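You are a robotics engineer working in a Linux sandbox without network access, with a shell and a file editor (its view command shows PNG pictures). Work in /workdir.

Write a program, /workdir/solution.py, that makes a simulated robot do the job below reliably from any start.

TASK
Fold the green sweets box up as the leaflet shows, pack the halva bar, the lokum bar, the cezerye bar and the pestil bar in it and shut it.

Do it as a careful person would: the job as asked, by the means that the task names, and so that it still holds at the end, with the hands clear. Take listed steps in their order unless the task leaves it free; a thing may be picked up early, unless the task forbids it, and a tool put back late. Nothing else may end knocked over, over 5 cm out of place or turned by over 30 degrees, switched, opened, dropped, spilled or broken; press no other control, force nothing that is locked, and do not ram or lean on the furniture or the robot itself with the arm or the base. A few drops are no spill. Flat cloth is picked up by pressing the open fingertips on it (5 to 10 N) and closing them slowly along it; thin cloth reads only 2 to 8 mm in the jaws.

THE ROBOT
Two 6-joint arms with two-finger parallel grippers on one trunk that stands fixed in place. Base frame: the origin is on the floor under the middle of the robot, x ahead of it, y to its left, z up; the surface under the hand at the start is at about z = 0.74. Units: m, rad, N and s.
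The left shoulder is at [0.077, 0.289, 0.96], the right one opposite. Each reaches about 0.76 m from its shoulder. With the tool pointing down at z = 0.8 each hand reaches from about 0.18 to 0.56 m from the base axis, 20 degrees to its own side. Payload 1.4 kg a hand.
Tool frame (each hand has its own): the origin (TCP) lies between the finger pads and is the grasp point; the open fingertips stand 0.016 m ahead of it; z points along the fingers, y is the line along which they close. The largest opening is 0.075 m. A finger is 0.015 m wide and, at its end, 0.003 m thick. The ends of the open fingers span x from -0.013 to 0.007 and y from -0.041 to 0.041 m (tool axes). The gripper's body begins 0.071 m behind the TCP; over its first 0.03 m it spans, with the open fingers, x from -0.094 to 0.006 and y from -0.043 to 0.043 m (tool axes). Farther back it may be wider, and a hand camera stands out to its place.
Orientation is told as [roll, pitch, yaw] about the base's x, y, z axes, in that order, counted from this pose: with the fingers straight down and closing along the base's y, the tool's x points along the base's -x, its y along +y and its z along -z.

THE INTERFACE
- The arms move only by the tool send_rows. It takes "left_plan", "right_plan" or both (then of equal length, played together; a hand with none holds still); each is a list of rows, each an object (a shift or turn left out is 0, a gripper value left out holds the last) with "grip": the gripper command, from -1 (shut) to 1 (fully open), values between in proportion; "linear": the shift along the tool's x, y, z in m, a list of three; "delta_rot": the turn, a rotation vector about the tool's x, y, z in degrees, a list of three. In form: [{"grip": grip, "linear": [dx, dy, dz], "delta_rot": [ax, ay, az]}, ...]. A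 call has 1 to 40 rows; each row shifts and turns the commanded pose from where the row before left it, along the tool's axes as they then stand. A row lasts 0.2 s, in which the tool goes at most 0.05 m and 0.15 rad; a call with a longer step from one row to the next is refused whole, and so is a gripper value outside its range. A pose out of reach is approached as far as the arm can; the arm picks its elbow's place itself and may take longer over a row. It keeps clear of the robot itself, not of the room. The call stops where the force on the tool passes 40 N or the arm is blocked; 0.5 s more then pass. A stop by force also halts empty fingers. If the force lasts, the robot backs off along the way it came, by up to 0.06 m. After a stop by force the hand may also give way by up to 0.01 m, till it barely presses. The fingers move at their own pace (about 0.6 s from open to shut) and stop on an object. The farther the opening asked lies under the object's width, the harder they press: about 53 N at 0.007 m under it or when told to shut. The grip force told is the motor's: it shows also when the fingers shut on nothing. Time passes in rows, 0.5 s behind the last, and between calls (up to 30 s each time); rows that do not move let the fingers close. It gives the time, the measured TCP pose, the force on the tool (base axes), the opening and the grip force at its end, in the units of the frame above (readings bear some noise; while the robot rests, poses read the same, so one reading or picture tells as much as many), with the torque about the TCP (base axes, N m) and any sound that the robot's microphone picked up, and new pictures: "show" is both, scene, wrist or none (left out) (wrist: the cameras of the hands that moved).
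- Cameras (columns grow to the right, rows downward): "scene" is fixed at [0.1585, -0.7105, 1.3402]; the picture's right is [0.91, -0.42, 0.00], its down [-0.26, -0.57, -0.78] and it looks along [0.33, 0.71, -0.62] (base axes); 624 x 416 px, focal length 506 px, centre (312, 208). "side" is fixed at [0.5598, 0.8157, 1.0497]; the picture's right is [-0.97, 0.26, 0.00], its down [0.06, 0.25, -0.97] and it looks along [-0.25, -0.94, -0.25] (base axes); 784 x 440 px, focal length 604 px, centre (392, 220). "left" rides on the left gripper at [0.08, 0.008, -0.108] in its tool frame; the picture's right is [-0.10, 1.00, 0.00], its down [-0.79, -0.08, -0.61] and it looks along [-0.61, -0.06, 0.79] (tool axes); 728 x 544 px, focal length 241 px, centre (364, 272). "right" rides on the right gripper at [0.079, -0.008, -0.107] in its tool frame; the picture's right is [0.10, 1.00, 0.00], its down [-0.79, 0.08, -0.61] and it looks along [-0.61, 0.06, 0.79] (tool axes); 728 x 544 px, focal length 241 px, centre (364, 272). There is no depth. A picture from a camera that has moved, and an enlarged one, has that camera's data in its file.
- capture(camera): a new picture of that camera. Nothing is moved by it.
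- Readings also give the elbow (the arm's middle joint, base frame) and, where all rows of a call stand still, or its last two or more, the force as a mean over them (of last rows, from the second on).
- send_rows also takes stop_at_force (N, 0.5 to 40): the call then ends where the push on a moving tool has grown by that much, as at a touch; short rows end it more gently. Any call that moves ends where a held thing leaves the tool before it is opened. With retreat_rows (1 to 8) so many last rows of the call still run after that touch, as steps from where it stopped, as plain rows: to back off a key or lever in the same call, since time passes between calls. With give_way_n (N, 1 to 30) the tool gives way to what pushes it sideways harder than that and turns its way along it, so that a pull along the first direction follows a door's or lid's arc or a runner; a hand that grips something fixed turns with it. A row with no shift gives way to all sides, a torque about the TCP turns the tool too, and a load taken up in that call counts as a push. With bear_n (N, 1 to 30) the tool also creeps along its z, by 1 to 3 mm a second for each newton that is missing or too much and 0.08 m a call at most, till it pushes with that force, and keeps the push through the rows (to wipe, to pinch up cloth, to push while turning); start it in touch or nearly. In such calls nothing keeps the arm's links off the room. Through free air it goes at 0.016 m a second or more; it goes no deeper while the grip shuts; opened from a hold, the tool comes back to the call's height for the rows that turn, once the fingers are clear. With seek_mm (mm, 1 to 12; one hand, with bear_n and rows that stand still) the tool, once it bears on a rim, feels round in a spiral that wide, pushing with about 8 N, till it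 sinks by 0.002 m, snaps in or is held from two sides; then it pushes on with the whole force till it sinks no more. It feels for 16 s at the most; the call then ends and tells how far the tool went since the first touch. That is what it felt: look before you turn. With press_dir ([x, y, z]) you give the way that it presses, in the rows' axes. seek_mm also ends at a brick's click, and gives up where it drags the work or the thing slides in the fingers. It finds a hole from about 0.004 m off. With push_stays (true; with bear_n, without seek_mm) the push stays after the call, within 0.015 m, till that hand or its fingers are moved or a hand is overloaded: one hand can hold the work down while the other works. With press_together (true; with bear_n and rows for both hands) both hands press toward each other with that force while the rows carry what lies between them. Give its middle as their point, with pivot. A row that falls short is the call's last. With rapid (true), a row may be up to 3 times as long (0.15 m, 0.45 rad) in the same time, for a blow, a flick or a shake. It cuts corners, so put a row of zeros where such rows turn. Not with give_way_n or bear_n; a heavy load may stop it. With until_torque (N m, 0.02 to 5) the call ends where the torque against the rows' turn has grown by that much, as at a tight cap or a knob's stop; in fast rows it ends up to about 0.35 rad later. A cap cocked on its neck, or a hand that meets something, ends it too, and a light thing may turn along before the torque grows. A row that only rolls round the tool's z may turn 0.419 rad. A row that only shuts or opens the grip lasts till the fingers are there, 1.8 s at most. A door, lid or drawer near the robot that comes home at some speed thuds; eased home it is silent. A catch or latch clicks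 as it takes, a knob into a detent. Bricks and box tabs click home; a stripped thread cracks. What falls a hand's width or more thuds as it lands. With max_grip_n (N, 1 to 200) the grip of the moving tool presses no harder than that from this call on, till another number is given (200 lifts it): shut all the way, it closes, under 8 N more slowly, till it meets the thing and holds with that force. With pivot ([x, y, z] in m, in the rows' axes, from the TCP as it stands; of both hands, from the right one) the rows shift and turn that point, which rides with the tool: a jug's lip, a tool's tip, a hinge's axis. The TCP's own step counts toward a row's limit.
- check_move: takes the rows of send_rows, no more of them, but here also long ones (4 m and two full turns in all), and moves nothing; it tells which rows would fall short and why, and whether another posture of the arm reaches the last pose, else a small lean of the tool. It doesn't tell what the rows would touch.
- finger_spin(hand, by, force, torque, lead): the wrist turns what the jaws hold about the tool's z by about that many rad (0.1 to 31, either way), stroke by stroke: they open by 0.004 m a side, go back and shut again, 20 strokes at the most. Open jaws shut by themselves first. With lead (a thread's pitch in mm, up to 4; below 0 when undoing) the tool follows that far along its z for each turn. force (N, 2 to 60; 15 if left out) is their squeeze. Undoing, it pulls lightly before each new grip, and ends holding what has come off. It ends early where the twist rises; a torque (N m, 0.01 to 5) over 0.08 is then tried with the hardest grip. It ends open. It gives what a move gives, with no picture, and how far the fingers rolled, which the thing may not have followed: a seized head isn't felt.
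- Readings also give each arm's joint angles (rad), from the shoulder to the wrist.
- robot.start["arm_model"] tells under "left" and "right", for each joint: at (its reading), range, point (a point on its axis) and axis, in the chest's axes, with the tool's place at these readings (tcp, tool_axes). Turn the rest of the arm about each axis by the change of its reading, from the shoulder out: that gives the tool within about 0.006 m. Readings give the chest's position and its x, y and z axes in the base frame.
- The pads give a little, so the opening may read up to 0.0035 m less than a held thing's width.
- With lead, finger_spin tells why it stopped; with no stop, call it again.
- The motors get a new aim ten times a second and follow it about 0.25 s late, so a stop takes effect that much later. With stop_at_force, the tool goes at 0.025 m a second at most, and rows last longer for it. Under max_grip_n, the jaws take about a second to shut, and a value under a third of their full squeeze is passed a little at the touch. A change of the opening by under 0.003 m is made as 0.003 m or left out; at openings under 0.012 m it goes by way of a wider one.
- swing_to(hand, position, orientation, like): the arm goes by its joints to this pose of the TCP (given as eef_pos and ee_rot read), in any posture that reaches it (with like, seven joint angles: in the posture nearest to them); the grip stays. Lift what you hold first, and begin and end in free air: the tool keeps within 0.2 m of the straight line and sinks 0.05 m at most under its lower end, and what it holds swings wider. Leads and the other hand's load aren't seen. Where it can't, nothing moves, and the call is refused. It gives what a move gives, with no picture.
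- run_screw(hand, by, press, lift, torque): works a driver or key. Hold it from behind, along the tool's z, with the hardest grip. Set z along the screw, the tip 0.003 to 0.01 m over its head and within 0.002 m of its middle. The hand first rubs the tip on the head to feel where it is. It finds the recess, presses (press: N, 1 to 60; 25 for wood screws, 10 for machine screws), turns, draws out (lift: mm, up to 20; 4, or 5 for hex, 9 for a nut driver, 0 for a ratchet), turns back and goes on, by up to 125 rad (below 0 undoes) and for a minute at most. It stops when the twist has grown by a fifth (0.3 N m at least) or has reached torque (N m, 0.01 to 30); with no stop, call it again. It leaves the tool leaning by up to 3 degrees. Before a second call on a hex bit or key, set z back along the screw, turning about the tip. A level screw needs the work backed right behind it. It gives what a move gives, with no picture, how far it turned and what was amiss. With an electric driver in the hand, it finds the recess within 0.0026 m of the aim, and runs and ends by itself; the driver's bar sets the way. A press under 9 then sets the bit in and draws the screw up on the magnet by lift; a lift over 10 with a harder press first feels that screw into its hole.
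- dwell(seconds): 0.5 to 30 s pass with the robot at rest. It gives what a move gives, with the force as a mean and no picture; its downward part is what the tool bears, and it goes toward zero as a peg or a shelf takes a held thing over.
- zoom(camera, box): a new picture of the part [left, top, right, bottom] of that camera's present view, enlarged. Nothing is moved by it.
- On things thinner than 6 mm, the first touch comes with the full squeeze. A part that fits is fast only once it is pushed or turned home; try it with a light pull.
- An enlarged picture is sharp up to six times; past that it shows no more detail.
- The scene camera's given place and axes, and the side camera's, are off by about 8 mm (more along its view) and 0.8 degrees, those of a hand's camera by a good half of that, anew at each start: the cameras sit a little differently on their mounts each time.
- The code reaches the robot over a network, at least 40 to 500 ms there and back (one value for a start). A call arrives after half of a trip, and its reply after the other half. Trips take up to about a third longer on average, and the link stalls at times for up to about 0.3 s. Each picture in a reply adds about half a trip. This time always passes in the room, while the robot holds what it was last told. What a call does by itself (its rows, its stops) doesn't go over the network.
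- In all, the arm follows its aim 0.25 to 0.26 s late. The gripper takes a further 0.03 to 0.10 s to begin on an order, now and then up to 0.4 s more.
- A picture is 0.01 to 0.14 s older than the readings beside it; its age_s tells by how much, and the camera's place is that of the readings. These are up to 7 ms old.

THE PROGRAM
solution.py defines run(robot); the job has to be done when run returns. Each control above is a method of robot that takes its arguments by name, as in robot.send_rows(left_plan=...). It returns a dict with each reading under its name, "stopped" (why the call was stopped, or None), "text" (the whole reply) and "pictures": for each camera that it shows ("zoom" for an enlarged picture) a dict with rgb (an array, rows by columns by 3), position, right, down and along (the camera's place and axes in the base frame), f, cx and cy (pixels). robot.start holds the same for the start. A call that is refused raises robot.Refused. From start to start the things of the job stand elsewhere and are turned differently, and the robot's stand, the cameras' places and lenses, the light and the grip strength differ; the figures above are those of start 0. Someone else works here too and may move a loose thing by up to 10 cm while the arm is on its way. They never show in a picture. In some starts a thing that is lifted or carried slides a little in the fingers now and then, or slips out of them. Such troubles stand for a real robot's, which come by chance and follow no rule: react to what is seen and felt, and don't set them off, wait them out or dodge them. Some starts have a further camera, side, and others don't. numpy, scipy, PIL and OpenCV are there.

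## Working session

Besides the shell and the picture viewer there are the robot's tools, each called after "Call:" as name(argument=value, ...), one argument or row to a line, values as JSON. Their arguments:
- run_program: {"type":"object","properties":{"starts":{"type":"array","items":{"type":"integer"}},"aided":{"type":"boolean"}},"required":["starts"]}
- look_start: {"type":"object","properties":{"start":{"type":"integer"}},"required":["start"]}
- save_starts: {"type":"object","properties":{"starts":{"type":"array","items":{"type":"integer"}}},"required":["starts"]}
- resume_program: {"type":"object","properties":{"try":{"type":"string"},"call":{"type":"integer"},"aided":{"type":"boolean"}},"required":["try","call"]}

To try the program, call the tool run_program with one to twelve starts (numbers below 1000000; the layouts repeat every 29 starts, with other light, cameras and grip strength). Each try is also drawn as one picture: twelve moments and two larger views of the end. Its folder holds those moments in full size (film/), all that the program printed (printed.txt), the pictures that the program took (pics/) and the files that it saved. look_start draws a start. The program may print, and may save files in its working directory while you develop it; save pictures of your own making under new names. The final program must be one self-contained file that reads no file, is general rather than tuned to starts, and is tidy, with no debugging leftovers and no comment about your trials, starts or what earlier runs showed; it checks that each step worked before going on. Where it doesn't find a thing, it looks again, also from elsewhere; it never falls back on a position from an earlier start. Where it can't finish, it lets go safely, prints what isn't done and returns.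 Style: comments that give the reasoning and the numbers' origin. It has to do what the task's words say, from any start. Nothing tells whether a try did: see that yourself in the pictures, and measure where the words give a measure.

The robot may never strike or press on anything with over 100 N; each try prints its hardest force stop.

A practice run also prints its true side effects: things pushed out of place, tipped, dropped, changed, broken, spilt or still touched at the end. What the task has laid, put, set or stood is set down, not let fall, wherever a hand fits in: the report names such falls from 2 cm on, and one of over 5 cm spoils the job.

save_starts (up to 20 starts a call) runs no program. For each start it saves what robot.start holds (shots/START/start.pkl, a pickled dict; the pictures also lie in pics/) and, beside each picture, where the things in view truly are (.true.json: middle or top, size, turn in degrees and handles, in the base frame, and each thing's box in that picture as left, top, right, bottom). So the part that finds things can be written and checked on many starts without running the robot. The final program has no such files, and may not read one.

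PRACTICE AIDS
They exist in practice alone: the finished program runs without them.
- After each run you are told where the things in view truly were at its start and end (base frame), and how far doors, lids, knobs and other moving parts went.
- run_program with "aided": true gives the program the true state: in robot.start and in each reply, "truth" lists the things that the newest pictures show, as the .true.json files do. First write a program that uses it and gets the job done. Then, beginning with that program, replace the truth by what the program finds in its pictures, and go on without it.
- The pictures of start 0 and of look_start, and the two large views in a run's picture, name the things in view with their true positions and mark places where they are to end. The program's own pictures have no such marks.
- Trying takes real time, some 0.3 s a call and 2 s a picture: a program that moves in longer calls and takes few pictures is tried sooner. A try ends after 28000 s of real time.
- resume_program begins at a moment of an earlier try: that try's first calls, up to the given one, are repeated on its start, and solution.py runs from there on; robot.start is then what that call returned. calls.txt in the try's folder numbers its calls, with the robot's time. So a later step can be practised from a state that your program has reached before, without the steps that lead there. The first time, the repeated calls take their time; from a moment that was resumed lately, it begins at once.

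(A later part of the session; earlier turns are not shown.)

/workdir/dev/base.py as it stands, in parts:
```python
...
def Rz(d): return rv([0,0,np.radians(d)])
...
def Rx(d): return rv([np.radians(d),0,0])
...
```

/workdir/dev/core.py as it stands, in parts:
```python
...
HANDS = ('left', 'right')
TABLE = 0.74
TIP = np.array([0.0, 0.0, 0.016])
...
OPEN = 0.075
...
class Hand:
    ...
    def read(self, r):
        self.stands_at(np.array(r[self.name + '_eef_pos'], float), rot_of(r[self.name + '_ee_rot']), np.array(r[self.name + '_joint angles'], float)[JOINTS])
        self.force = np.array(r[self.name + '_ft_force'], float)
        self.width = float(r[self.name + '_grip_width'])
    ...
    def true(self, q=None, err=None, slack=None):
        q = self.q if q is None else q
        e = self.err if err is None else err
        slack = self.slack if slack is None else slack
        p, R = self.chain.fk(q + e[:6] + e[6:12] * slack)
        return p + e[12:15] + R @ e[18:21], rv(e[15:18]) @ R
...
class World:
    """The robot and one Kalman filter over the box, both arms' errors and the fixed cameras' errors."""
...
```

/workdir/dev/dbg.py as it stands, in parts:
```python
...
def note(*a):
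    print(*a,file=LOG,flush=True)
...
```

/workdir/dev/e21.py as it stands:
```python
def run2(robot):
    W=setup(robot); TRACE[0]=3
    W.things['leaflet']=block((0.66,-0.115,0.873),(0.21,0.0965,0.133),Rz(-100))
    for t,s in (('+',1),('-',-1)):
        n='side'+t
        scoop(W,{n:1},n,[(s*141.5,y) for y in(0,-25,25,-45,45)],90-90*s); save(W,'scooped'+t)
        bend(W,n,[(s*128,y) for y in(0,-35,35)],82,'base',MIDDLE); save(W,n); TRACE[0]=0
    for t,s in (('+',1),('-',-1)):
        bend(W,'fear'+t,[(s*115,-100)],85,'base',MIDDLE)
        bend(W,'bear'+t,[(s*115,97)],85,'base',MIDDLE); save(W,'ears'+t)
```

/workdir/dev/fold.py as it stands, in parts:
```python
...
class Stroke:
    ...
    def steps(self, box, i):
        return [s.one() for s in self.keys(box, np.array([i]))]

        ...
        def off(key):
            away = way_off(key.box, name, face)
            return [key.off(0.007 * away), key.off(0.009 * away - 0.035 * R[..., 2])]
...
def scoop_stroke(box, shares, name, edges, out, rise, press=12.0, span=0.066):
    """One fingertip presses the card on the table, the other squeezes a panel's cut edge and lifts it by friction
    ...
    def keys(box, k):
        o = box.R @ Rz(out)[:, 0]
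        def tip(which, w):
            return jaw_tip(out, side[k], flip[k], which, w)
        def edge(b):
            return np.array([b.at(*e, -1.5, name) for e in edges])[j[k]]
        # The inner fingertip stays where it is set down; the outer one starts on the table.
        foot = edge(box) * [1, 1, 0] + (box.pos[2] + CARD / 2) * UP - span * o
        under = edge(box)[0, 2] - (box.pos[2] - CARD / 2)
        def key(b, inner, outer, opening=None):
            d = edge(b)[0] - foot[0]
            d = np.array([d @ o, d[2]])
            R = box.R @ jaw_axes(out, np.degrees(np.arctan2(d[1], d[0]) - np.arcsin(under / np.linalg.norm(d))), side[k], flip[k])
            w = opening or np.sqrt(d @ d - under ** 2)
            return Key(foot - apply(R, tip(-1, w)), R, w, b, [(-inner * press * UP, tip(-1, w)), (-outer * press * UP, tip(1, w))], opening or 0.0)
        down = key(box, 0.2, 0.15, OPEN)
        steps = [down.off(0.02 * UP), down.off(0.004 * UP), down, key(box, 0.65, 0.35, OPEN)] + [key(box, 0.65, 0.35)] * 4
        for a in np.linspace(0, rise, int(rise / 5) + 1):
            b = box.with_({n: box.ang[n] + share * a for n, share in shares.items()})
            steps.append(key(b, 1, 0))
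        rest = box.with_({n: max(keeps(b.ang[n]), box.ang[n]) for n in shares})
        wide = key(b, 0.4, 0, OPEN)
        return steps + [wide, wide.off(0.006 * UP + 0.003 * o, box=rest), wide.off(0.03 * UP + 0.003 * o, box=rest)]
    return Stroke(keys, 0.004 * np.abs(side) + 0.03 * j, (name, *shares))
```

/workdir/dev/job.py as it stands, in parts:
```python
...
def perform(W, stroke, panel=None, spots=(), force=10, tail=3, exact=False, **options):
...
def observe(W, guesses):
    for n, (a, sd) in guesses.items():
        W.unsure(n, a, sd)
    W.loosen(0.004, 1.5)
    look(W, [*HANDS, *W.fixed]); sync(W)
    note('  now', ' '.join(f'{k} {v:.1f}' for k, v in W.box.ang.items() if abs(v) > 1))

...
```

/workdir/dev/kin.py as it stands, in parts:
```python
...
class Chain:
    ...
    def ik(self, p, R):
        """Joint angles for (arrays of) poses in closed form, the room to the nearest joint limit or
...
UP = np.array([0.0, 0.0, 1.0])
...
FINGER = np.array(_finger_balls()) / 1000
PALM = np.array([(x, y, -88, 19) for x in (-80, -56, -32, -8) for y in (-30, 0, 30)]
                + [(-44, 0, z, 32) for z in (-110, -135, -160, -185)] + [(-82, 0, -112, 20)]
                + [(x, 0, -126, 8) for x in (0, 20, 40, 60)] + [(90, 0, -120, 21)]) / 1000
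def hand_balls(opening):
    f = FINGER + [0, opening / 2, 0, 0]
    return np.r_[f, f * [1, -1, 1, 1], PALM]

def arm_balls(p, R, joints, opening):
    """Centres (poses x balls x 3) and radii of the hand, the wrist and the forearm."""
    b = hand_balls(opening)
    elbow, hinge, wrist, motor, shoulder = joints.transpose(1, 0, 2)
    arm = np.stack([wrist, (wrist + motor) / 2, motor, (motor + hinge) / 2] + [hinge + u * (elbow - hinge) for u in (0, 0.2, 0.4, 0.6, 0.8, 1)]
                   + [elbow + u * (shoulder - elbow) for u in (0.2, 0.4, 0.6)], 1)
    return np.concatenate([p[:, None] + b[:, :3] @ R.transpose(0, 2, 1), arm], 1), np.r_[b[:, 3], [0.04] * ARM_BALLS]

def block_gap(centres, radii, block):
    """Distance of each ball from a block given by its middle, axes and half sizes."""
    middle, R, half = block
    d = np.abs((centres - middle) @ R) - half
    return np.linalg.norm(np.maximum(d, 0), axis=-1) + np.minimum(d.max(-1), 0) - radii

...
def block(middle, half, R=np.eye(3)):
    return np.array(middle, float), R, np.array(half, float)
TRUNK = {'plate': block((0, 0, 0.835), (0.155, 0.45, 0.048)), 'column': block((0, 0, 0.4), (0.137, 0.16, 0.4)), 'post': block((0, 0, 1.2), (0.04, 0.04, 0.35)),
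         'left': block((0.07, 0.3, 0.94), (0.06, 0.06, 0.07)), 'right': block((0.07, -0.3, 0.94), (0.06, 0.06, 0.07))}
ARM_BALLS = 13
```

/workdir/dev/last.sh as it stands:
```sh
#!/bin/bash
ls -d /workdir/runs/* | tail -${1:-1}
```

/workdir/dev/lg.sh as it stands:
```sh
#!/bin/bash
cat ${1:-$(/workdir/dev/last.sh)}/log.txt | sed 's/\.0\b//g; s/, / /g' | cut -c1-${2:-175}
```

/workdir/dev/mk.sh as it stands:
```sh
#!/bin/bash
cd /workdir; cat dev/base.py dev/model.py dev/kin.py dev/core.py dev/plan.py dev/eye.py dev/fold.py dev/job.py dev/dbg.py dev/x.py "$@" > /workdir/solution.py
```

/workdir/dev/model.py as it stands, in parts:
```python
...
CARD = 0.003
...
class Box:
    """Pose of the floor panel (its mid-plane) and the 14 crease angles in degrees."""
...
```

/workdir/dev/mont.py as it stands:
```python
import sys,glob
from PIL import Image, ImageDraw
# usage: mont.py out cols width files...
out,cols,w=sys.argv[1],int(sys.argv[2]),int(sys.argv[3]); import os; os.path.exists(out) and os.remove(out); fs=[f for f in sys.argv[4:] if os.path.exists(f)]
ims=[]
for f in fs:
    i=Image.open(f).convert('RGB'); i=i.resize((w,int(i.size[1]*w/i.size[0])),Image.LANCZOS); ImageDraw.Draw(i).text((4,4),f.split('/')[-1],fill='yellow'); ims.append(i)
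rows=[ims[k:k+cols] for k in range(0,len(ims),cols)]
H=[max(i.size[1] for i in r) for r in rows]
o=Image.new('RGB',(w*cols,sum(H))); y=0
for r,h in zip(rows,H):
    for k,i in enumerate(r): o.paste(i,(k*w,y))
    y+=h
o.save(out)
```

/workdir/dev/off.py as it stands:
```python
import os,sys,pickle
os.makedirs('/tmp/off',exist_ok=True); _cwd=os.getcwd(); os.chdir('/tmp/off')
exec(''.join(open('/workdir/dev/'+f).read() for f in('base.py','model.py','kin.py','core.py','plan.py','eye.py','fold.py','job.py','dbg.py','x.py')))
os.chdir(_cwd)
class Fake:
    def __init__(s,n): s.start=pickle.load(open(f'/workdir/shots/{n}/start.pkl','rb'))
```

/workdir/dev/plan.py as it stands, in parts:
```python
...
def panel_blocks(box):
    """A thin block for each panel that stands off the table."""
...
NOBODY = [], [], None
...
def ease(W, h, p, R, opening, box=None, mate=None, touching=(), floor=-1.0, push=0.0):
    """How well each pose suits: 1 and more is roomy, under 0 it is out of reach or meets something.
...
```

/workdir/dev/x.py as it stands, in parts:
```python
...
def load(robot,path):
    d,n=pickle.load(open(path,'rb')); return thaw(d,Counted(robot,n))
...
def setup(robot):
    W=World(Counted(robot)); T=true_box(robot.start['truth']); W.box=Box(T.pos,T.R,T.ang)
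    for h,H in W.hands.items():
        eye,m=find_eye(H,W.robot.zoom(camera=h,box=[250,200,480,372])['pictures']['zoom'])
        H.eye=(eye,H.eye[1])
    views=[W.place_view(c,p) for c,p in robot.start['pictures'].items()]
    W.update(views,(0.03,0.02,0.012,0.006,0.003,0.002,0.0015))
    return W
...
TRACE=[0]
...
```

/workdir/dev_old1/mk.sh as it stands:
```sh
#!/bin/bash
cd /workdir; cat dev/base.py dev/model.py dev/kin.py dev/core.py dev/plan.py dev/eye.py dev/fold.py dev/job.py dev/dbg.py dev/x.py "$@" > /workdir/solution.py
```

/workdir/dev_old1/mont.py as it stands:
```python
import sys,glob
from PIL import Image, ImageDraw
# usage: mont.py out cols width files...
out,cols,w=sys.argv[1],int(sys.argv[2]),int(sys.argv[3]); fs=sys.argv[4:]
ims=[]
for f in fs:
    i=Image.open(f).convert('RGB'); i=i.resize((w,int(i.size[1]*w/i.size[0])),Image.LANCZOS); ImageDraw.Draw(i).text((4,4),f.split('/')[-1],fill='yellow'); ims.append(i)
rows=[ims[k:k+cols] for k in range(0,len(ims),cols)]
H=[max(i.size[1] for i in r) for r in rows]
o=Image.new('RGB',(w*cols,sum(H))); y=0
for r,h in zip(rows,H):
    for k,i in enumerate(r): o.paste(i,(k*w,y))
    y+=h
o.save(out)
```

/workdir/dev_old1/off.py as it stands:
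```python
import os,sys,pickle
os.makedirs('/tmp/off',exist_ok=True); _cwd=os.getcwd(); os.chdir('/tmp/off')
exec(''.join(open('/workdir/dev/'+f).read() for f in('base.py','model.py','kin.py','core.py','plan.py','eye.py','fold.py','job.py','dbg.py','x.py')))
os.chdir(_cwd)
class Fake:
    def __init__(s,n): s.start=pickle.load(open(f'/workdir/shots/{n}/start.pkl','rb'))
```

Call:
run_program(
  starts=[20],
  aided=true,
)

```text
start 20: the program ran to its end; ended at 89 s after 113 calls; force stops 0; side effects: none; picture: runs/034_start20/film.png
truly, at the start (base frame, m): green sweets box middle [0.354, -0.071, 0.741], turned 0.0 degrees; halva bar middle [0.273, 0.258, 0.749], turned -1.0 degrees; green sweets box inside top [0.354, -0.069, 0.743], turned 0.0 degrees; lokum bar middle [0.446, 0.293, 0.749], turned 77.0 degrees; cezerye bar middle [0.25, -0.302, 0.749], turned -4.0 degrees; pestil bar middle [0.401, -0.289, 0.749], turned -174.0 degrees; green sweets box inner wall middle [0.354, -0.212, 0.741], turned to 0.0 degrees (shut 90.0, open 0.0); green sweets box wall top middle [0.354, -0.186, 0.741], turned to -0.0 degrees (shut 90.0, open 0.0); green sweets box front wall middle [0.354, -0.16, 0.741], turned to -0.0 degrees (shut 90.0, open 0.0); green sweets box left front ear middle [0.235, -0.163, 0.741], turned to -0.0 degrees (shut 90.0, open 0.0); green sweets box left lid wing middle [0.245, 0.105, 0.741], turned to 0.0 degrees (shut 90.0, open 0.0); green sweets box left back ear middle [0.235, 0.018, 0.741], turned to 0.0 degrees (shut 90.0, open 0.0); green sweets box lid middle [0.354, 0.102, 0.741], turned to -0.0 degrees (shut 90.0, open 0.0); green sweets box back wall middle [0.354, 0.018, 0.741], turned to -0.0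 degrees (shut 90.0, open 0.0); green sweets box right front ear middle [0.473, -0.163, 0.741], turned to -0.0 degrees (shut 90.0, open 0.0); green sweets box left side middle [0.235, -0.071, 0.741], turned to 0.0 degrees (shut 90.0, open 0.0)
truly, at the end (base frame, m): green sweets box middle [0.363, -0.07, 0.742], turned 0.0 degrees; halva bar middle [0.273, 0.258, 0.749], turned -1.0 degrees; green sweets box inside top [0.363, -0.069, 0.743], turned 0.0 degrees; lokum bar middle [0.446, 0.293, 0.749], turned 77.0 degrees; cezerye bar middle [0.25, -0.302, 0.749], turned -4.0 degrees; pestil bar middle [0.401, -0.289, 0.749], turned -174.0 degrees; green sweets box right back ear middle [0.482, 0.018, 0.742], turned to 0.0 degrees (shut 90.0, open 0.0); green sweets box right side middle [0.483, -0.07, 0.742], turned to 0.0 degrees (shut 90.0, open 0.0); green sweets box back wall middle [0.363, 0.019, 0.742], turned to -0.0 degrees (shut 90.0, open 0.0); green sweets box right lid wing middle [0.472, 0.106, 0.742], turned to 0.0 degrees (shut 90.0, open 0.0); green sweets box right front ear middle [0.483, -0.162, 0.742], turned to 0.0 degrees (shut 90.0, open 0.0); leaflet middle [0.621, -0.108, 0.873], turned -100.0 degrees; green sweets box lid middle [0.363, 0.103, 0.741], turned to 0.0 degrees (shut 90.0, open 0.0); green sweets box front wall middle [0.364, -0.16, 0.742], turned to 0.0 degrees (shut 90.0, open 0.0); green sweets box wall top middle [0.364, -0.186, 0.742], turned to -0.0 degrees (shut 90.0, open 0.0); green sweets box inner wall middle [0.364, -0.211, 0.742], turned to -0.0 degrees (shut 90.0, open 0.0)
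truly, parts that move: green sweets box inner wall turns from 90 (shut) to 0 (open) degrees: 0 at the start, 0 to 0 on the way, -0 at the end; green sweets box wall top turns from 90 (shut) to 0 (open) degrees: -0 at the start, -0 to -0 on the way, -0 at the end; green sweets box front wall turns from 90 (shut) to 0 (open) degrees: -0 at the start, -0 to -0 on the way, 0 at the end; green sweets box left front ear turns from 90 (shut) to 0 (open) degrees: -0 at the start, -0 to -0 on the way, -0 at the end; green sweets box left lid wing turns from 90 (shut) to 0 (open) degrees: 0 at the start, 0 to 0 on the way, 0 at the end; green sweets box left back ear turns from 90 (shut) to 0 (open) degrees: 0 at the start, 0 to 0 on the way, 0 at the end; green sweets box lid turns from 90 (shut) to 0 (open) degrees: -0 at the start, -0 to -0 on the way, 0 at the end; green sweets box back wall turns from 90 (shut) to 0 (open) degrees: -0 at the start, -0 to -0 on the way, -0 at the end
```

```bash
cd /workdir; dev/lg.sh
```

```text
SCOOP side+
READY right 100 0.65
look 5 right (162 181) off [3 -2 -0] 0 
   s 0 tips [146.3 44.7 1.8] [71.5 45.6 6.8] w 75 75 G 0 lag [4 6 0] [1 -1 1] push [0 0 0] F [-2 -1 -0]  box [-3 2] 0
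   s 1 tips [142.7 52.3 0.9] [78 52 2.9] w 64.7 0 G 5.1 lag [-2 -1 -1] [0 1 -0] push [0 0 -12] F [-8 -3 -11]  box [-1 2] 0
   s 2 tips [142.7 52.1 0.7] [78.1 51.8 2.7] w 64.7 0 G 5.1 lag [-2 -1 -1] [-0 1 -0] push [0 0 -12] F [0 2 -10]  box [-1 2] 0
   s 3 tips [141.6 52.7 9.1] [77.5 52.4 3.1] w 64.4 0 G 3.4 lag [-1 -2 -1] [-0 1 -0] push [0 0 -12] F [-6 -3 -11] side+ 10 box [-1 2] 0
   s 4 tips [117.8 52.9 12.8] [81.1 52.6 3.4] w 37.9 0 G 0.1 lag [7 -2 3] [0 -1 -1] push [0 0 -12] F [-2 -2 -11]  box [2 2] 0
   s 5 tips [102.6 52.4 10.5] [85.2 52.2 4] w 18.6 0 G 0 lag [10 -1 7] [0 -1 -1] push [0 0 -12] F [-3 -3 -7]  box [5 2] 0
TRUE peak 22  [363 -71] 0 0
   s 6 tips [147.4 52.3 60] [77.9 51.7 31.7] w 75 75 G 0.1 lag [0 -1 1] [0 -0 -0] push [0 0 0] F [0 0 3]  box [1 2] 0
look 27 left right scene side (888 971) off [4 -3 -1] 0 
  now 
SCOOP side+
READY right 100 0.45
look 32 right (154 172) off [4 -4 -1] 0 
   s 7 tips [147.8 49.6 1.7] [73 49.6 5.5] w 74.9 75 G 0.1 lag [2 1 1] [0 -0 -0] push [0 0 0] F [6 3 -2]  box [-4 4] 0
   s 8 tips [140.8 54.7 -0] [82.2 54.3 1.6] w 58.6 0 G 5.7 lag [-3 -4 -0] [-1 1 -0] push [0 0 -12] F [-8 -5 -9]  box [-2 4] 0
   s 9 tips [140.9 54.6 -0.1] [82.3 54.2 1.5] w 58.6 0 G 5.7 lag [-3 -3 0] [-1 1 -0] push [0 0 -12] F [-2 0 -9]  box [-2 4] 0
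   s 10 tips [140 54.9 7.2] [82.1 54.8 1.8] w 58.2 0 G 4.9 lag [-3 -4 0] [-0 1 -0] push [0 0 -12] F [-7 -4 -10] side+ 10 box [-3 4] 0
   s 11 tips [125.4 55.9 13.8] [83.1 55.4 2.3] w 43.8 0 G 0 lag [2 -5 3] [-0 0 -1] push [0 0 -12] F [-5 -4 -8]  box [-1 4] 0
   s 12 tips [99.8 54.5 6.8] [89.7 54.4 2.9] w 10.8 0 G 0 lag [10 -4 9] [-0 -1 -1] push [0 0 -12] F [-4 -3 -6]  box [2 4] 0
TRUE peak 50  [365 -71] 0 0
   s 13 tips [151.7 53.9 65.1] [82.6 53.6 36.3] w 74.8 75 G 0 lag [-5 -4 -5] [-1 1 -0] push [0 0 0] F [-2 -2 3]  box [-4 4] 0
look 55 left right scene side (893 988) off [4 -3 -1] 0 
  now 
SCOOP side+
READY right 100 0.43
look 60 right (158 171) off [4 -5 -1] 0 
   s 14 tips [150.4 51.4 2] [75.7 51.3 5.4] w 74.8 75 G 0.1 lag [-0 -0 1] [-0 0 -0] push [0 0 0] F [-9 -6 3]  box [-4 5] 0
   s 15 tips [141.6 53.5 -0.7] [80.2 53.2 1.3] w 61.4 0 G 7.4 lag [-2 -3 1] [-0 1 -0] push [0 0 -12] F [-9 -4 -10]  box [-2 5] 0
   s 16 tips [141.5 53.6 -0.9] [80.1 53.3 1.1] w 61.4 0 G 7.1 lag [-2 -2 1] [-0 1 -0] push [0 0 -12] F [-4 -1 -9]  box [-2 5] 0
   s 17 tips [140.9 53.1 7.1] [80.1 53.2 1.6] w 61 0 G 4.9 lag [-2 -2 1] [-0 1 -0] push [0 0 -12] F [-7 -3 -9] side+ 10 box [-2 5] 0
   s 18 tips [122.1 53.8 12.8] [82.6 53.4 2.2] w 40.9 0 G 0.1 lag [4 -3 3] [0 0 -1] push [0 0 -12] F [-3 -2 -7]  box [0 5] 0
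   s 19 tips [105.4 53.4 10.4] [85.4 53.2 2.7] w 21.4 0 G 0.1 lag [9 -2 8] [-0 -1 -1] push [0 0 -12] F [-4 -4 -8]  box [2 5] 0
TRUE peak 76  [365 -71] 0 0
   s 20 tips [150.8 53.7 64.4] [81.7 53.5 35.6] w 74.9 75 G 0 lag [-3 -3 -4] [-0 0 -0] push [0 0 0] F [1 1 3]  box [0 6] 0
look 81 left right scene side (888 990) off [3 -4 -1] 0 
  now 
SCOOP side+
READY right 100 0.21
look 86 right (160 173) off [3 -5 -1] 0 
   s 21 tips [150.5 52.2 1.1] [75.7 51.9 4.1] w 74.9 75 G 0.1 lag [-0 -1 2] [-0 0 -0] push [0 0 0] F [-1 -1 -2]  box [-3 5] 0
   s 22 tips [141 53.7 -1.5] [80.3 53.7 0.7] w 60.8 0 G 7.7 lag [-2 -3 1] [-0 1 -0] push [0 0 -12] F [-8 -3 -10]  box [-2 5] 0
   s 23 tips [141.1 53.8 -1.4] [80.3 53.6 0.8] w 60.8 0 G 7.9 lag [-2 -3 1] [-0 1 -0] push [0 0 -12] F [-9 -4 -8]  box [-2 5] 0
   s 24 tips [140.5 53.1 7] [80.5 53.4 1.4] w 60.2 0 G 5.4 lag [-2 -3 1] [-0 1 0] push [0 0 -12] F [-7 -4 -9] side+ 10 box [-2 5] 0
   s 25 tips [125.7 53.9 14] [82.1 53.6 2.1] w 45.2 0 G 0.1 lag [2 -3 3] [-0 0 -0] push [0 0 -12] F [-4 -3 -6]  box [-1 5] 0
   s 26 tips [106.5 53.7 10.4] [85.8 53.4 2.4] w 22.2 0 G 0.1 lag [8 -3 8] [0 -1 -1] push [0 0 -12] F [-3 -3 -6]  box [2 5] 0
TRUE peak 105  [367 -70] 0 0
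   s 27 tips [147.3 53.9 61.7] [77.9 53.3 33.1] w 75 75 G 0 lag [1 -3 -1] [-0 0 -1] push [0 0 0] F [-1 0 4]  box [-2 5] 0
look 110 left right scene side (897 976) off [4 -4 -1] 0 
  now 
Traceback (most recent call last):
  File "solution.py" line 1209 in run
    try: run2(robot)
  File "solution.py" line 1217 in run2
    scoop(W,{n:1},n,[(s*141.5,y) for y in(0,-25,25,-45,45)],90-90*s); save(W,'scooped'+t)
  File "solution.py" line 1100 in scoop
    raise Trouble('would not lift')
<run_path>.Trouble: would not lift
```

```bash
cd /workdir; python3 - <<'E'
s=open('dev/fold.py').read()
s=s.replace("down = key(box, 0.2, 0.15, OPEN)","wide = min(span + 0.012, OPEN)\n        down = key(box, 0.2, 0.15, wide)").replace("key(box, 0.65, 0.35, OPEN)] +","key(box, 0.65, 0.35, wide)] +")
s=s.replace("""        wide = key(b, 0.4, 0, OPEN)
        return steps + [wide, wide.off(0.006 * UP + 0.003 * o, box=rest), wide.off(0.03 * UP + 0.003 * o, box=rest)]""","""        end = key(b, 0.4, 0, wide)
        return steps + [end, end.off(0.006 * UP + 0.003 * o, box=rest), end.off(0.03 * UP + 0.003 * o, box=rest)]""")
open('dev/fold.py','w').write(s)
E
cat > dev/e22.py <<'E'
def run2(robot):
    W=setup(robot); TRACE[0]=2
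    W.things['leaflet']=block((0.66,-0.115,0.873),(0.21,0.0965,0.133),Rz(-100))
    for t,s,sq,sp in (('+',1,10,0.052),('-',-1,6,0.052)):
        n='side'+t
        note('SCOOP',n,sq,sp)
        h,peak=perform(W,scoop_stroke(W.box,{n:1},n,[(s*141.5,y) for y in(0,-25,25,-45,45)],90-90*s,45,14,sp),max_grip_n=sq)
        observe(W,{n:(10,8)})
E
dev/mk.sh dev/e22.py
```

```text
(no output)
```

Call:
run_program(
  starts=[20],
  aided=true,
)

```text
start 20: the program ran to its end; ended at 0 s after 2 calls; force stops 0; side effects: none; picture: runs/035_start20/film.png
truly, at the start (base frame, m): green sweets box middle [0.354, -0.071, 0.741], turned 0.0 degrees; halva bar middle [0.273, 0.258, 0.749], turned -1.0 degrees; green sweets box inside top [0.354, -0.069, 0.743], turned 0.0 degrees; lokum bar middle [0.446, 0.293, 0.749], turned 77.0 degrees; cezerye bar middle [0.25, -0.302, 0.749], turned -4.0 degrees; pestil bar middle [0.401, -0.289, 0.749], turned -174.0 degrees; green sweets box inner wall middle [0.354, -0.212, 0.741], turned to 0.0 degrees (shut 90.0, open 0.0); green sweets box wall top middle [0.354, -0.186, 0.741], turned to -0.0 degrees (shut 90.0, open 0.0); green sweets box front wall middle [0.354, -0.16, 0.741], turned to -0.0 degrees (shut 90.0, open 0.0); green sweets box left front ear middle [0.235, -0.163, 0.741], turned to -0.0 degrees (shut 90.0, open 0.0); green sweets box left lid wing middle [0.245, 0.105, 0.741], turned to 0.0 degrees (shut 90.0, open 0.0); green sweets box left back ear middle [0.235, 0.018, 0.741], turned to 0.0 degrees (shut 90.0, open 0.0); green sweets box lid middle [0.354, 0.102, 0.741], turned to -0.0 degrees (shut 90.0, open 0.0); green sweets box back wall middle [0.354, 0.018, 0.741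], turned to -0.0 degrees (shut 90.0, open 0.0); green sweets box right front ear middle [0.473, -0.163, 0.741], turned to -0.0 degrees (shut 90.0, open 0.0); green sweets box left side middle [0.235, -0.071, 0.741], turned to 0.0 degrees (shut 90.0, open 0.0)
truly, at the end (base frame, m): green sweets box middle [0.354, -0.071, 0.741], turned 0.0 degrees; halva bar middle [0.273, 0.258, 0.749], turned -1.0 degrees; green sweets box inside top [0.354, -0.069, 0.743], turned 0.0 degrees; lokum bar middle [0.446, 0.293, 0.749], turned 77.0 degrees; cezerye bar middle [0.25, -0.302, 0.749], turned -4.0 degrees; pestil bar middle [0.401, -0.289, 0.749], turned -174.0 degrees; green sweets box inner wall middle [0.354, -0.212, 0.741], turned to 0.0 degrees (shut 90.0, open 0.0); green sweets box wall top middle [0.354, -0.186, 0.741], turned to -0.0 degrees (shut 90.0, open 0.0); green sweets box front wall middle [0.354, -0.16, 0.741], turned to -0.0 degrees (shut 90.0, open 0.0); green sweets box left front ear middle [0.235, -0.163, 0.741], turned to -0.0 degrees (shut 90.0, open 0.0); green sweets box left lid wing middle [0.245, 0.105, 0.741], turned to 0.0 degrees (shut 90.0, open 0.0); green sweets box left back ear middle [0.235, 0.018, 0.741], turned to 0.0 degrees (shut 90.0, open 0.0); green sweets box lid middle [0.354, 0.102, 0.741], turned to -0.0 degrees (shut 90.0, open 0.0); green sweets box back wall middle [0.354, 0.018, 0.741], turned to -0.0 degrees (shut 90.0, open 0.0); green sweets box right front ear middle [0.473, -0.163, 0.741], turned to -0.0 degrees (shut 90.0, open 0.0); green sweets box left side middle [0.235, -0.071, 0.741], turned to 0.0 degrees (shut 90.0, open 0.0)
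truly, parts that move: green sweets box inner wall turns from 90 (shut) to 0 (open) degrees: 0 at the start, 0 to 0 on the way, 0 at the end; green sweets box wall top turns from 90 (shut) to 0 (open) degrees: -0 at the start, -0 to -0 on the way, -0 at the end; green sweets box front wall turns from 90 (shut) to 0 (open) degrees: -0 at the start, -0 to -0 on the way, -0 at the end; green sweets box left front ear turns from 90 (shut) to 0 (open) degrees: -0 at the start, -0 to -0 on the way, -0 at the end; green sweets box left lid wing turns from 90 (shut) to 0 (open) degrees: 0 at the start, 0 to 0 on the way, 0 at the end; green sweets box left back ear turns from 90 (shut) to 0 (open) degrees: 0 at the start, 0 to 0 on the way, 0 at the end; green sweets box lid turns from 90 (shut) to 0 (open) degrees: -0 at the start, -0 to -0 on the way, -0 at the end; green sweets box back wall turns from 90 (shut) to 0 (open) degrees: -0 at the start, -0 to -0 on the way, -0 at the end
```

```bash
cd /workdir; dev/lg.sh; d=$(dev/last.sh); python3 dev/mont.py /tmp/m.png 4 400 $d/s_00[0-7].png
```

```text
SCOOP side+ 10 0.052
Traceback (most recent call last):
  File "solution.py" line 1210 in run
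    try: run2(robot)
  File "solution.py" line 1219 in run2
    h,peak=perform(W,scoop_stroke(W.box,{n:1},n,[(s*141.5,y) for y in(0,-25,25,-45,45)],90-90*s,45,14,sp),max_grip_n=sq)
  File "solution.py" line 1072 in perform
    h i = get_ready(W stroke panel spots force)
  File "solution.py" line 982 in get_ready
    raise Trouble('out of reach')
<run_path>.Trouble: out of reach
Traceback (most recent call last):
AttributeError: '_idat' object has no attribute 'fileno'

During handling of the above exception, another exception occurred:

Traceback (most recent call last):
  File "/workdir/dev/mont.py", line 14, in <module>
    o.save(out)
    ~~~~~~^^^^^
ValueError: cannot write empty image
```

View /tmp/m.png

```text
The path /tmp/m.png does not exist. Please provide a valid path.
```

```bash
cd /workdir; cat >> dev/off.py <<'E'
def why(W,h,s,touching=(),mate=None):
    """binding constraints for one key"""
    hand=W.hands[h]; out={}
    depth=np.r_[TIP[2]-hand_balls(s.opening)[:,2],[1]*ARM_BALLS]; margin=np.clip(0.003+0.1*depth,0,0.012)
    for told in (0,1):
        p,R=hand.told(s.p[None],s.R[None],s.push[None]) if told else (s.p[None],s.R[None])
        q,room,j=hand.chain.ik(p,R); out['room%d'%told]=float(((room+0.02)/0.05 if told else (room-0.03)/0.2)[0]),int(np.argmin(np.minimum(q-hand.chain.lo,hand.chain.hi-q)))
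        c,r=arm_balls(p,R,j,s.opening)
        g=np.where(depth>0.02+told,c[...,2]-r-TABLE-CARD,1)[0]/margin; out['table%d'%told]=g.min(),g.argmin()
        for name,b in (TRUNK if told else {**TRUNK,**W.things,**panel_blocks(s.box or W.box)}).items():
            counts=depth>0.045 if name in touching else depth<1 if name==h else True
            g=np.where(counts,block_gap(c,r,b)-(0.003 if told else -0.004*(name in TRUNK)),1)[0]/margin; out[name+str(told)]=g.min(),g.argmin()
    return ' '.join(f'{k}:{v[0]:.2f}#{v[1]}' for k,v in sorted(out.items(),key=lambda kv:kv[1][0])[:2])
def diag(W,st,n=3):
    keys=st.keys(W.box,np.arange(len(st.cost)))
    for h in HANDS:
        sc=np.array([ease(W,h,s.p,s.R,s.opening,s.box,NOBODY,st.touching,-9,s.push) for s in keys[::2]+keys[-1:]])
        for i in np.argsort(st.cost-sc.min(0))[:n]:
            j=sc[:,i].argmin(); s=(st.steps(W.box,i)[::2]+st.steps(W.box,i)[-1:])[j]
            print(h,i,round(sc[j,i],2),'cost',round(st.cost[i],2),'key',2*j,'z',s.R[:,2].round(2),'x',s.R[:,0].round(2),why(W,h,s,st.touching))
LEAF20=block((0.66,-0.115,0.873),(0.21,0.0965,0.133),Rz(-100))
E
cat > /tmp/t2.py <<'E'
exec(open('/workdir/dev/off.py').read())
W=World(Fake(20)); W.box=Box((0.354,-0.071,0.7415),Rz(0)); W.things['leaflet']=LEAF20
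print(len(FINGER),len(PALM),W.hands['right'].chain.lo,W.hands['right'].chain.hi)
for s,n in((1,'side+'),(-1,'side-')):
  for rise in (30,45):
    print(n,rise); diag(W,scoop_stroke(W.box,{n:1},n,[(s*141.5,y) for y in(0,-25,25,-45,45)],90-90*s,rise,14,0.052),2)
E
python3 /tmp/t2.py
```

```text
40 22 [-2.58309 -1.53589  0.03491 -1.53589  0.03491 -2.05949] [3.01942 2.05949 3.05433 1.53589 3.10669 2.05949]
side+ 30
left 89 0.26 cost 0.28 key 0 z [-0.04 -0.64 -0.76] x [-0.04  0.77 -0.64] leaflet0:0.26#104 room0:2.18#4
left 45 0.08 cost 0.22 key 0 z [-0.04 -0.64 -0.76] x [-0.04  0.77 -0.64] leaflet0:0.08#104 room0:2.22#4
right 100 0.39 cost 0.15 key 0 z [-0.06  0.14 -0.99] x [-0.01 -0.99 -0.14] leaflet0:0.39#104 room0:0.49#3
right 54 0.01 cost 0.06 key 0 z [-0.06  0.   -1.  ] x [-0. -1.  0.] room0:0.01#3 leaflet0:0.43#104
side+ 45
left 89 0.26 cost 0.28 key 0 z [-0.04 -0.64 -0.76] x [-0.04  0.77 -0.64] leaflet0:0.26#104 room0:2.18#4
left 45 0.08 cost 0.22 key 0 z [-0.04 -0.64 -0.76] x [-0.04  0.77 -0.64] leaflet0:0.08#104 room0:2.22#4
right 100 0.39 cost 0.15 key 0 z [-0.06  0.14 -0.99] x [-0.01 -0.99 -0.14] leaflet0:0.39#104 room0:0.49#3
right 54 0.01 cost 0.06 key 0 z [-0.06  0.   -1.  ] x [-0. -1.  0.] room0:0.01#3 leaflet0:0.43#104
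side- 30
left 10 -0.02 cost 0.0 key 2 z [ 0.06 -0.   -1.  ] x [0. 1. 0.] plate1:-0.02#79 plate0:0.80#75
left 52 0.05 cost 0.09 key 2 z [ 0.06  0.14 -0.99] x [-0.01  0.99  0.14] plate1:0.05#79 plate0:0.80#79
right 17 0.25 cost 0.1 key 2 z [ 0.05 -0.41 -0.91] x [-0.02 -0.91  0.41] plate1:0.25#39 plate0:0.82#39
right 39 0.27 cost 0.13 key 2 z [ 0.05 -0.41 -0.91] x [-0.02 -0.91  0.41] plate1:0.27#39 plate0:0.82#39
side- 45
left 98 -0.01 cost 0.12 key 2 z [ 0.06 -0.   -1.  ] x [0. 1. 0.] plate1:-0.01#79 plate0:0.80#75
left 12 -0.13 cost 0.03 key 2 z [ 0.06 -0.14 -0.99] x [ 0.01  0.99 -0.14] plate1:-0.13#75 plate0:0.74#75
right 37 0.2 cost 0.09 key 2 z [ 0.06 -0.28 -0.96] x [-0.02 -0.96  0.28] plate1:0.20#39 plate0:0.80#39
right 15 0.16 cost 0.06 key 20 z [-0.57 -0.28 -0.78] x [ 0.16 -0.96  0.22] room0:0.16#3 room1:1.60#3
```

```bash
cd /workdir; python3 dev/mont.py /tmp/m.png 2 640 shots/20/pics/000_scene.png shots/20/pics/000_side.png shots/6/pics/000_scene.png shots/28/pics/000_scene.png; ls shots/20/pics; python3 - <<'E'
import json,glob
for n in (20,6,28,0,9):
  for f in glob.glob(f'/workdir/shots/{n}/pics/*scene*.true.json'):
    d=json.load(open(f)); d=d if isinstance(d,list) else d.get('things',d)
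    print(n,[t for t in d if 'leaf' in t['name']])
E
```

```text
000_left.json
000_left.png
000_left.true.json
000_right.json
000_right.png
000_right.true.json
000_scene.json
000_scene.png
000_scene.true.json
000_side.json
000_side.png
000_side.true.json
20 []
6 []
28 []
0 []
9 []
```

View /tmp/m.png

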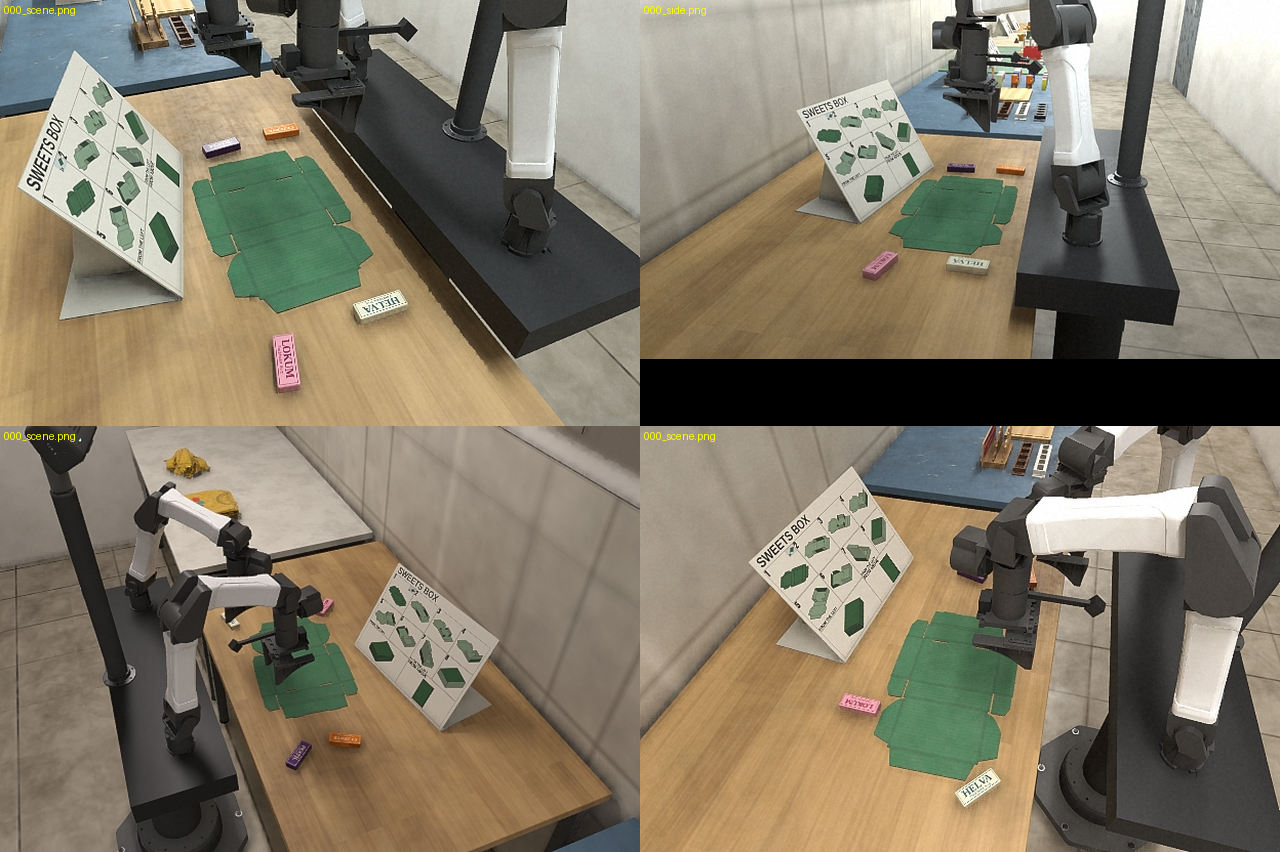

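```bash
cd /workdir; python3 - <<'E'
import json,glob
for n in range(29):
  L=None
  for f in glob.glob(f'/workdir/shots/{n}/pics/*.true.json'):
    d=json.load(open(f)); d=d if isinstance(d,list) else d.get('things',d)
    for t in d:
      if 'leaf' in t['name']: L=t
      if t['name']=='green sweets box': B=t
  print(n,[round(x,3) for x in B['centre'][:2]],B['yaw'],L and {k:v for k,v in L.items() if k in('centre','size','yaw','tilt')})
E
```

```text
0 [0.334, -0.073] 21.0 None
1 [0.416, 0.061] 19.0 None
2 [0.333, -0.114] -28.0 None
3 [0.29, 0.01] 22.0 None
4 [0.32, 0.022] 20.0 None
5 [0.353, -0.021] -15.0 None
6 [0.464, -0.066] -7.0 None
7 [0.394, -0.186] 9.0 None
8 [0.271, 0.104] 28.0 None
9 [0.361, -0.109] -140.0 None
10 [0.274, -0.087] 8.0 None
11 [0.473, -0.054] -31.0 None
12 [0.37, 0.008] 1.0 None
13 [0.394, -0.13] -13.0 None
14 [0.413, -0.053] -14.0 None
15 [0.365, 0.065] 28.0 None
16 [0.44, 0.028] 2.0 None
17 [0.371, 0.039] 6.0 None
18 [0.477, 0.039] 6.0 None
19 [0.434, -0.166] 13.0 None
20 [0.354, -0.071] 0.0 None
21 [0.339, -0.004] -11.0 None
22 [0.29, 0.142] -142.0 None
23 [0.358, 0.125] -167.0 None
24 [0.412, -0.051] -15.0 None
25 [0.417, -0.028] 2.0 None
26 [0.468, 0.022] -8.0 None
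27 [0.332, 0.013] 3.0 None
28 [0.499, 0.122] 3.0 None
```

```bash
cd /workdir; sed -i 's/^LEAF20=.*//' dev/off.py; cat >> dev/x.py <<'E'
LEAF20=block((0.621,-0.108,0.873),(0.21,0.15,0.005),Rz(-100)@Rx(63))
E
sed -i "s/W.things\['leaflet'\]=.*/W.things['leaflet']=LEAF20/" dev/e22.py dev/e21.py /tmp/t.py; python3 /tmp/t2.py; sed -i 's/90-90\*s,45,14/90-90*s,40,14/' dev/e22.py; dev/mk.sh dev/e22.py
```

```text
40 22 [-2.58309 -1.53589  0.03491 -1.53589  0.03491 -2.05949] [3.01942 2.05949 3.05433 1.53589 3.10669 2.05949]
side+ 30
left 1 1.12 cost 0.16 key 2 z [-0.04 -0.64 -0.76] x [-0.04  0.77 -0.64] table0:2.18#17 room0:2.26#4
left 47 1.1 cost 0.19 key 0 z [-0.05 -0.53 -0.85] x [-0.03  0.85 -0.53] room0:2.00#3 leaflet0:4.85#39
right 14 1.18 cost 0.06 key 0 z [-0.06  0.28 -0.96] x [-0.02 -0.96 -0.28] room0:2.76#3 leaflet0:3.98#79
right 34 1.15 cost 0.06 key 0 z [-0.06  0.14 -0.99] x [-0.01 -0.99 -0.14] room0:2.53#3 leaflet0:3.86#79
side+ 45
left 1 1.07 cost 0.16 key 18 z [ 0.45 -0.64 -0.62] x [ 0.38  0.77 -0.52] table0:1.70#57 room0:3.04#3
left 47 1.1 cost 0.19 key 18 z [ 0.5  -0.53 -0.68] x [ 0.31  0.85 -0.43] table0:1.97#57 room0:3.10#5
right 34 1.14 cost 0.06 key 18 z [ 0.59  0.14 -0.8 ] x [ 0.08 -0.99 -0.11] table0:2.39#17 room0:2.95#2
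right 14 1.13 cost 0.06 key 18 z [ 0.57  0.28 -0.78] x [ 0.16 -0.96 -0.22] table0:2.31#17 room0:3.06#2
side- 30
left 10 -0.02 cost 0.0 key 2 z [ 0.06 -0.   -1.  ] x [0. 1. 0.] plate1:-0.02#79 plate0:0.80#75
left 52 0.05 cost 0.09 key 2 z [ 0.06  0.14 -0.99] x [-0.01  0.99  0.14] plate1:0.05#79 plate0:0.80#79
right 17 0.25 cost 0.1 key 2 z [ 0.05 -0.41 -0.91] x [-0.02 -0.91  0.41] plate1:0.25#39 plate0:0.82#39
right 39 0.27 cost 0.13 key 2 z [ 0.05 -0.41 -0.91] x [-0.02 -0.91  0.41] plate1:0.27#39 plate0:0.82#39
side- 45
left 98 -0.01 cost 0.12 key 2 z [ 0.06 -0.   -1.  ] x [0. 1. 0.] plate1:-0.01#79 plate0:0.80#75
left 12 -0.13 cost 0.03 key 2 z [ 0.06 -0.14 -0.99] x [ 0.01  0.99 -0.14] plate1:-0.13#75 plate0:0.74#75
right 37 0.2 cost 0.09 key 2 z [ 0.06 -0.28 -0.96] x [-0.02 -0.96  0.28] plate1:0.20#39 plate0:0.80#39
right 15 0.16 cost 0.06 key 20 z [-0.57 -0.28 -0.78] x [ 0.16 -0.96  0.22] room0:0.16#3 room1:1.60#3
```

Call:
run_program(
  starts=[20],
  aided=true,
)

```text
start 20: the program ran to its end; ended at 50 s after 63 calls; force stops 0; side effects: none; picture: runs/036_start20/film.png
truly, at the start (base frame, m): green sweets box middle [0.354, -0.071, 0.741], turned 0.0 degrees; halva bar middle [0.273, 0.258, 0.749], turned -1.0 degrees; green sweets box inside top [0.354, -0.069, 0.743], turned 0.0 degrees; lokum bar middle [0.446, 0.293, 0.749], turned 77.0 degrees; cezerye bar middle [0.25, -0.302, 0.749], turned -4.0 degrees; pestil bar middle [0.401, -0.289, 0.749], turned -174.0 degrees; green sweets box inner wall middle [0.354, -0.212, 0.741], turned to 0.0 degrees (shut 90.0, open 0.0); green sweets box wall top middle [0.354, -0.186, 0.741], turned to -0.0 degrees (shut 90.0, open 0.0); green sweets box front wall middle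 [0.354, -0.16, 0.741], turned to -0.0 degrees (shut 90.0, open 0.0); green sweets box left front ear middle [0.235, -0.163, 0.741], turned to -0.0 degrees (shut 90.0, open 0.0); green sweets box left lid wing middle [0.245, 0.105, 0.741], turned to 0.0 degrees (shut 90.0, open 0.0); green sweets box left back ear middle [0.235, 0.018, 0.741], turned to 0.0 degrees (shut 90.0, open 0.0); green sweets box lid middle [0.354, 0.102, 0.741], turned to -0.0 degrees (shut 90.0, open 0.0); green sweets box back wall middle [0.354, 0.018, 0.741], turned to -0.0 degrees (shut 90.0, open 0.0); green sweets box right front ear middle [0.473, -0.163, 0.741], turned to -0.0 degrees (shut 90.0, open 0.0); green sweets box left side middle [0.235, -0.071, 0.741], turned to 0.0 degrees (shut 90.0, open 0.0)
truly, at the end (base frame, m): green sweets box middle [0.344, -0.07, 0.741], turned -1.0 degrees; halva bar middle [0.273, 0.258, 0.749], turned -1.0 degrees; green sweets box inside top [0.344, -0.068, 0.743], turned -1.0 degrees; lokum bar middle [0.446, 0.293, 0.749], turned 77.0 degrees; cezerye bar middle [0.25, -0.302, 0.749], turned -4.0 degrees; pestil bar middle [0.401, -0.289, 0.749], turned -174.0 degrees; green sweets box left side middle [0.224, -0.067, 0.742], turned to 0.0 degrees (shut 90.0, open 0.0); green sweets box left back ear middle [0.227, 0.021, 0.742], turned to 0.0 degrees (shut 90.0, open 0.0); green sweets box left front ear middle [0.223, -0.159, 0.742], turned to 0.0 degrees (shut 90.0, open 0.0); green sweets box back wall middle [0.345, 0.019, 0.741], turned to 0.0 degrees (shut 90.0, open 0.0); green sweets box front wall middle [0.342, -0.159, 0.742], turned to 0.0 degrees (shut 90.0, open 0.0); green sweets box left lid wing middle [0.239, 0.108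, 0.742], turned to 0.0 degrees (shut 90.0, open 0.0); green sweets box wall top middle [0.341, -0.185, 0.742], turned to -0.0 degrees (shut 90.0, open 0.0); green sweets box lid middle [0.347, 0.103, 0.741], turned to -0.0 degrees (shut 90.0, open 0.0); green sweets box inner wall middle [0.34, -0.21, 0.742], turned to -0.0 degrees (shut 90.0, open 0.0); green sweets box right side middle [0.463, -0.073, 0.742], turned to 0.0 degrees (shut 90.0, open 0.0)
truly, parts that move: green sweets box inner wall turns from 90 (shut) to 0 (open) degrees: 0 at the start, 0 to 0 on the way, -0 at the end; green sweets box wall top turns from 90 (shut) to 0 (open) degrees: -0 at the start, -0 to -0 on the way, -0 at the end; green sweets box front wall turns from 90 (shut) to 0 (open) degrees: -0 at the start, -0 to -0 on the way, 0 at the end; green sweets box left front ear turns from 90 (shut) to 0 (open) degrees: -0 at the start, -0 to -0 on the way, 0 at the end; green sweets box left lid wing turns from 90 (shut) to 0 (open) degrees: 0 at the start, 0 to 0 on the way, 0 at the end; green sweets box left back ear turns from 90 (shut) to 0 (open) degrees: 0 at the start, 0 to 0 on the way, 0 at the end; green sweets box lid turns from 90 (shut) to 0 (open) degrees: -0 at the start, -0 to -0 on the way, -0 at the end; green sweets box back wall turns from 90 (shut) to 0 (open) degrees: -0 at the start, -0 to -0 on the way, 0 at the end
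```

```bash
cd /workdir; dev/lg.sh; d=$(dev/last.sh); python3 dev/mont.py /tmp/m.png 4 400 $d/s_00[0-7].png
```

```text
SCOOP side+ 10 0.052
READY right 14 1.08
look 6 right (196 219) off [3 -1 -0] 0 
   s 0 tips [147.7 1.9 2.7] [84.1 2.2 7.6] w 63.8 64 G 0 lag [6 4 0] [1 -1 0] push [0 0 0] F [-6 -2 -0]  box [-3 1] 0
   s 1 tips [152.6 4.3 -1.2] [89.1 4.2 2.2] w 63.6 64 G 0.1 lag [-0 2 1] [1 0 -0] push [0 0 -14] F [0 -0 -17]  box [-3 1] 0
   s 2 tips [142.7 5.9 1.2] [97.7 5.9 2.8] w 45 0 G 6.4 lag [-5 -0 -0] [0 1 -0] push [0 0 -14] F [-3 -1 -10]  box [0 1] 0
   s 3 tips [141.7 6.6 2.5] [104.1 6.5 3.4] w 37.7 0 G 6.8 lag [-7 -1 -1] [0 2 -0] push [0 0 -14] F [-3 0 -11] side+ 2 box [0 1] 0
   s 4 tips [142 6.5 5.5] [104.5 6.5 3.7] w 37.6 0 G 7.1 lag [-8 -1 -1] [-0 2 -0] push [0 0 -14] F [-5 -1 -12] side+ 5 box [0 1] 0
   s 5 tips [125.8 6.6 7.2] [106.2 6.5 3.6] w 19.9 0 G 0 lag [-1 -1 2] [0 1 -0] push [0 0 -14] F [-4 -2 -10]  box [1 1] 0
   s 6 tips [107.5 5.4 3.5] [107.5 5.4 3.5] w 0 0 G 24.2 lag [6 0 8] [0 -1 -0] push [0 0 -14] F [-4 -1 -10]  box [2 1] 0
   s 7 tips [105.1 5.9 3.4] [105.1 5.9 3.4] w 0 0 G 24.4 lag [6 -0 11] [0 -2 -1] push [0 0 -14] F [-5 -3 -6]  box [2 1] 0
   s 8 tips [100.9 4.3 3.2] [100.9 4.3 3.2] w 0 0 G 24.1 lag [9 1 13] [0 -2 -1] push [0 0 -14] F [-6 -3 -5]  box [-1 -1] 0
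TRUE peak 31  [356 -73] 0 0
   s 9 tips [145.7 5.4 41] [91.6 4.8 7.5] w 63.6 64 G 0.1 lag [0 0 2] [0 -0 -0] push [0 0 0] F [1 -0 4]  box [-11 1] 0
   s 10 tips [146.7 7 65.8] [92.7 6.9 32.2] w 63.6 64 G 0 lag [-1 -2 1] [-0 0 -0] push [0 0 0] F [-0 -0 3]  box [-11 1] 0
look 37 left right scene side (911 1009) off [4 -2 -0] 0 
  now 
SCOOP side- 6 0.052
READY left 54 0.09
look 44 left (151 175) off [1 2 -0] 0 
STOP None ["left hand out of reach approached as far as the arm can: row 3 (row 3: the arm would meet the robot's body; short by 0.017 m and 0.035 rad)"]
   s 11 tips [-150.7 29 12.1] [-86.8 29 15.4] w 64 64 G 0 lag [-0 0 -0] [0 0 0] push [0 0 0] F [-3 5 1]  box [-1 -2] 0
STOP None ["left hand out of reach approached as far as the arm can: row 1 (row 1: the arm would meet the robot's body; short by 0.019 m and 0.017 rad)"]
STOP None ["left hand out of reach approached as far as the arm can: row 1 (row 1: the arm would meet the robot's body; short by 0.017 m and 0.017 rad)"]
STOP None ["left hand out of reach approached as far as the arm can: row 1 (row 1: the arm would meet the robot's body; short by 0.019 m and 0.017 rad)"]
STOP None ["left hand out of reach approached as far as the arm can: row 1 (row 1: the arm would meet the robot's body; short by 0.026 m and 0.035 rad)"]
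   s 12 tips [-150.9 29 12.1] [-87 29 15.4] w 64 64 G 0 lag [-0 -0 0] [0 0 0] push [0 0 0] F [-2 4 1]  box [-1 -2] 0
TRUE peak 54  [346 -71] -1 0
   s 13 tips [-147.5 27.2 40.4] [-92.7 27.3 7.2] w 64 64 G 0.1 lag [1 -3 1] [-0 1 -0] push [0 0 0] F [-6 7 2]  box [-3 -1] 0
   s 14 tips [-146.3 22.6 69.6] [-91.3 22 36.8] w 64 64 G 0 lag [-1 2 -4] [1 1 0] push [0 0 0] F [-1 -0 2]  box [-3 -1] 0
look 60 left right scene side (968 1053) off [2 2 0] 0 
  now 
```

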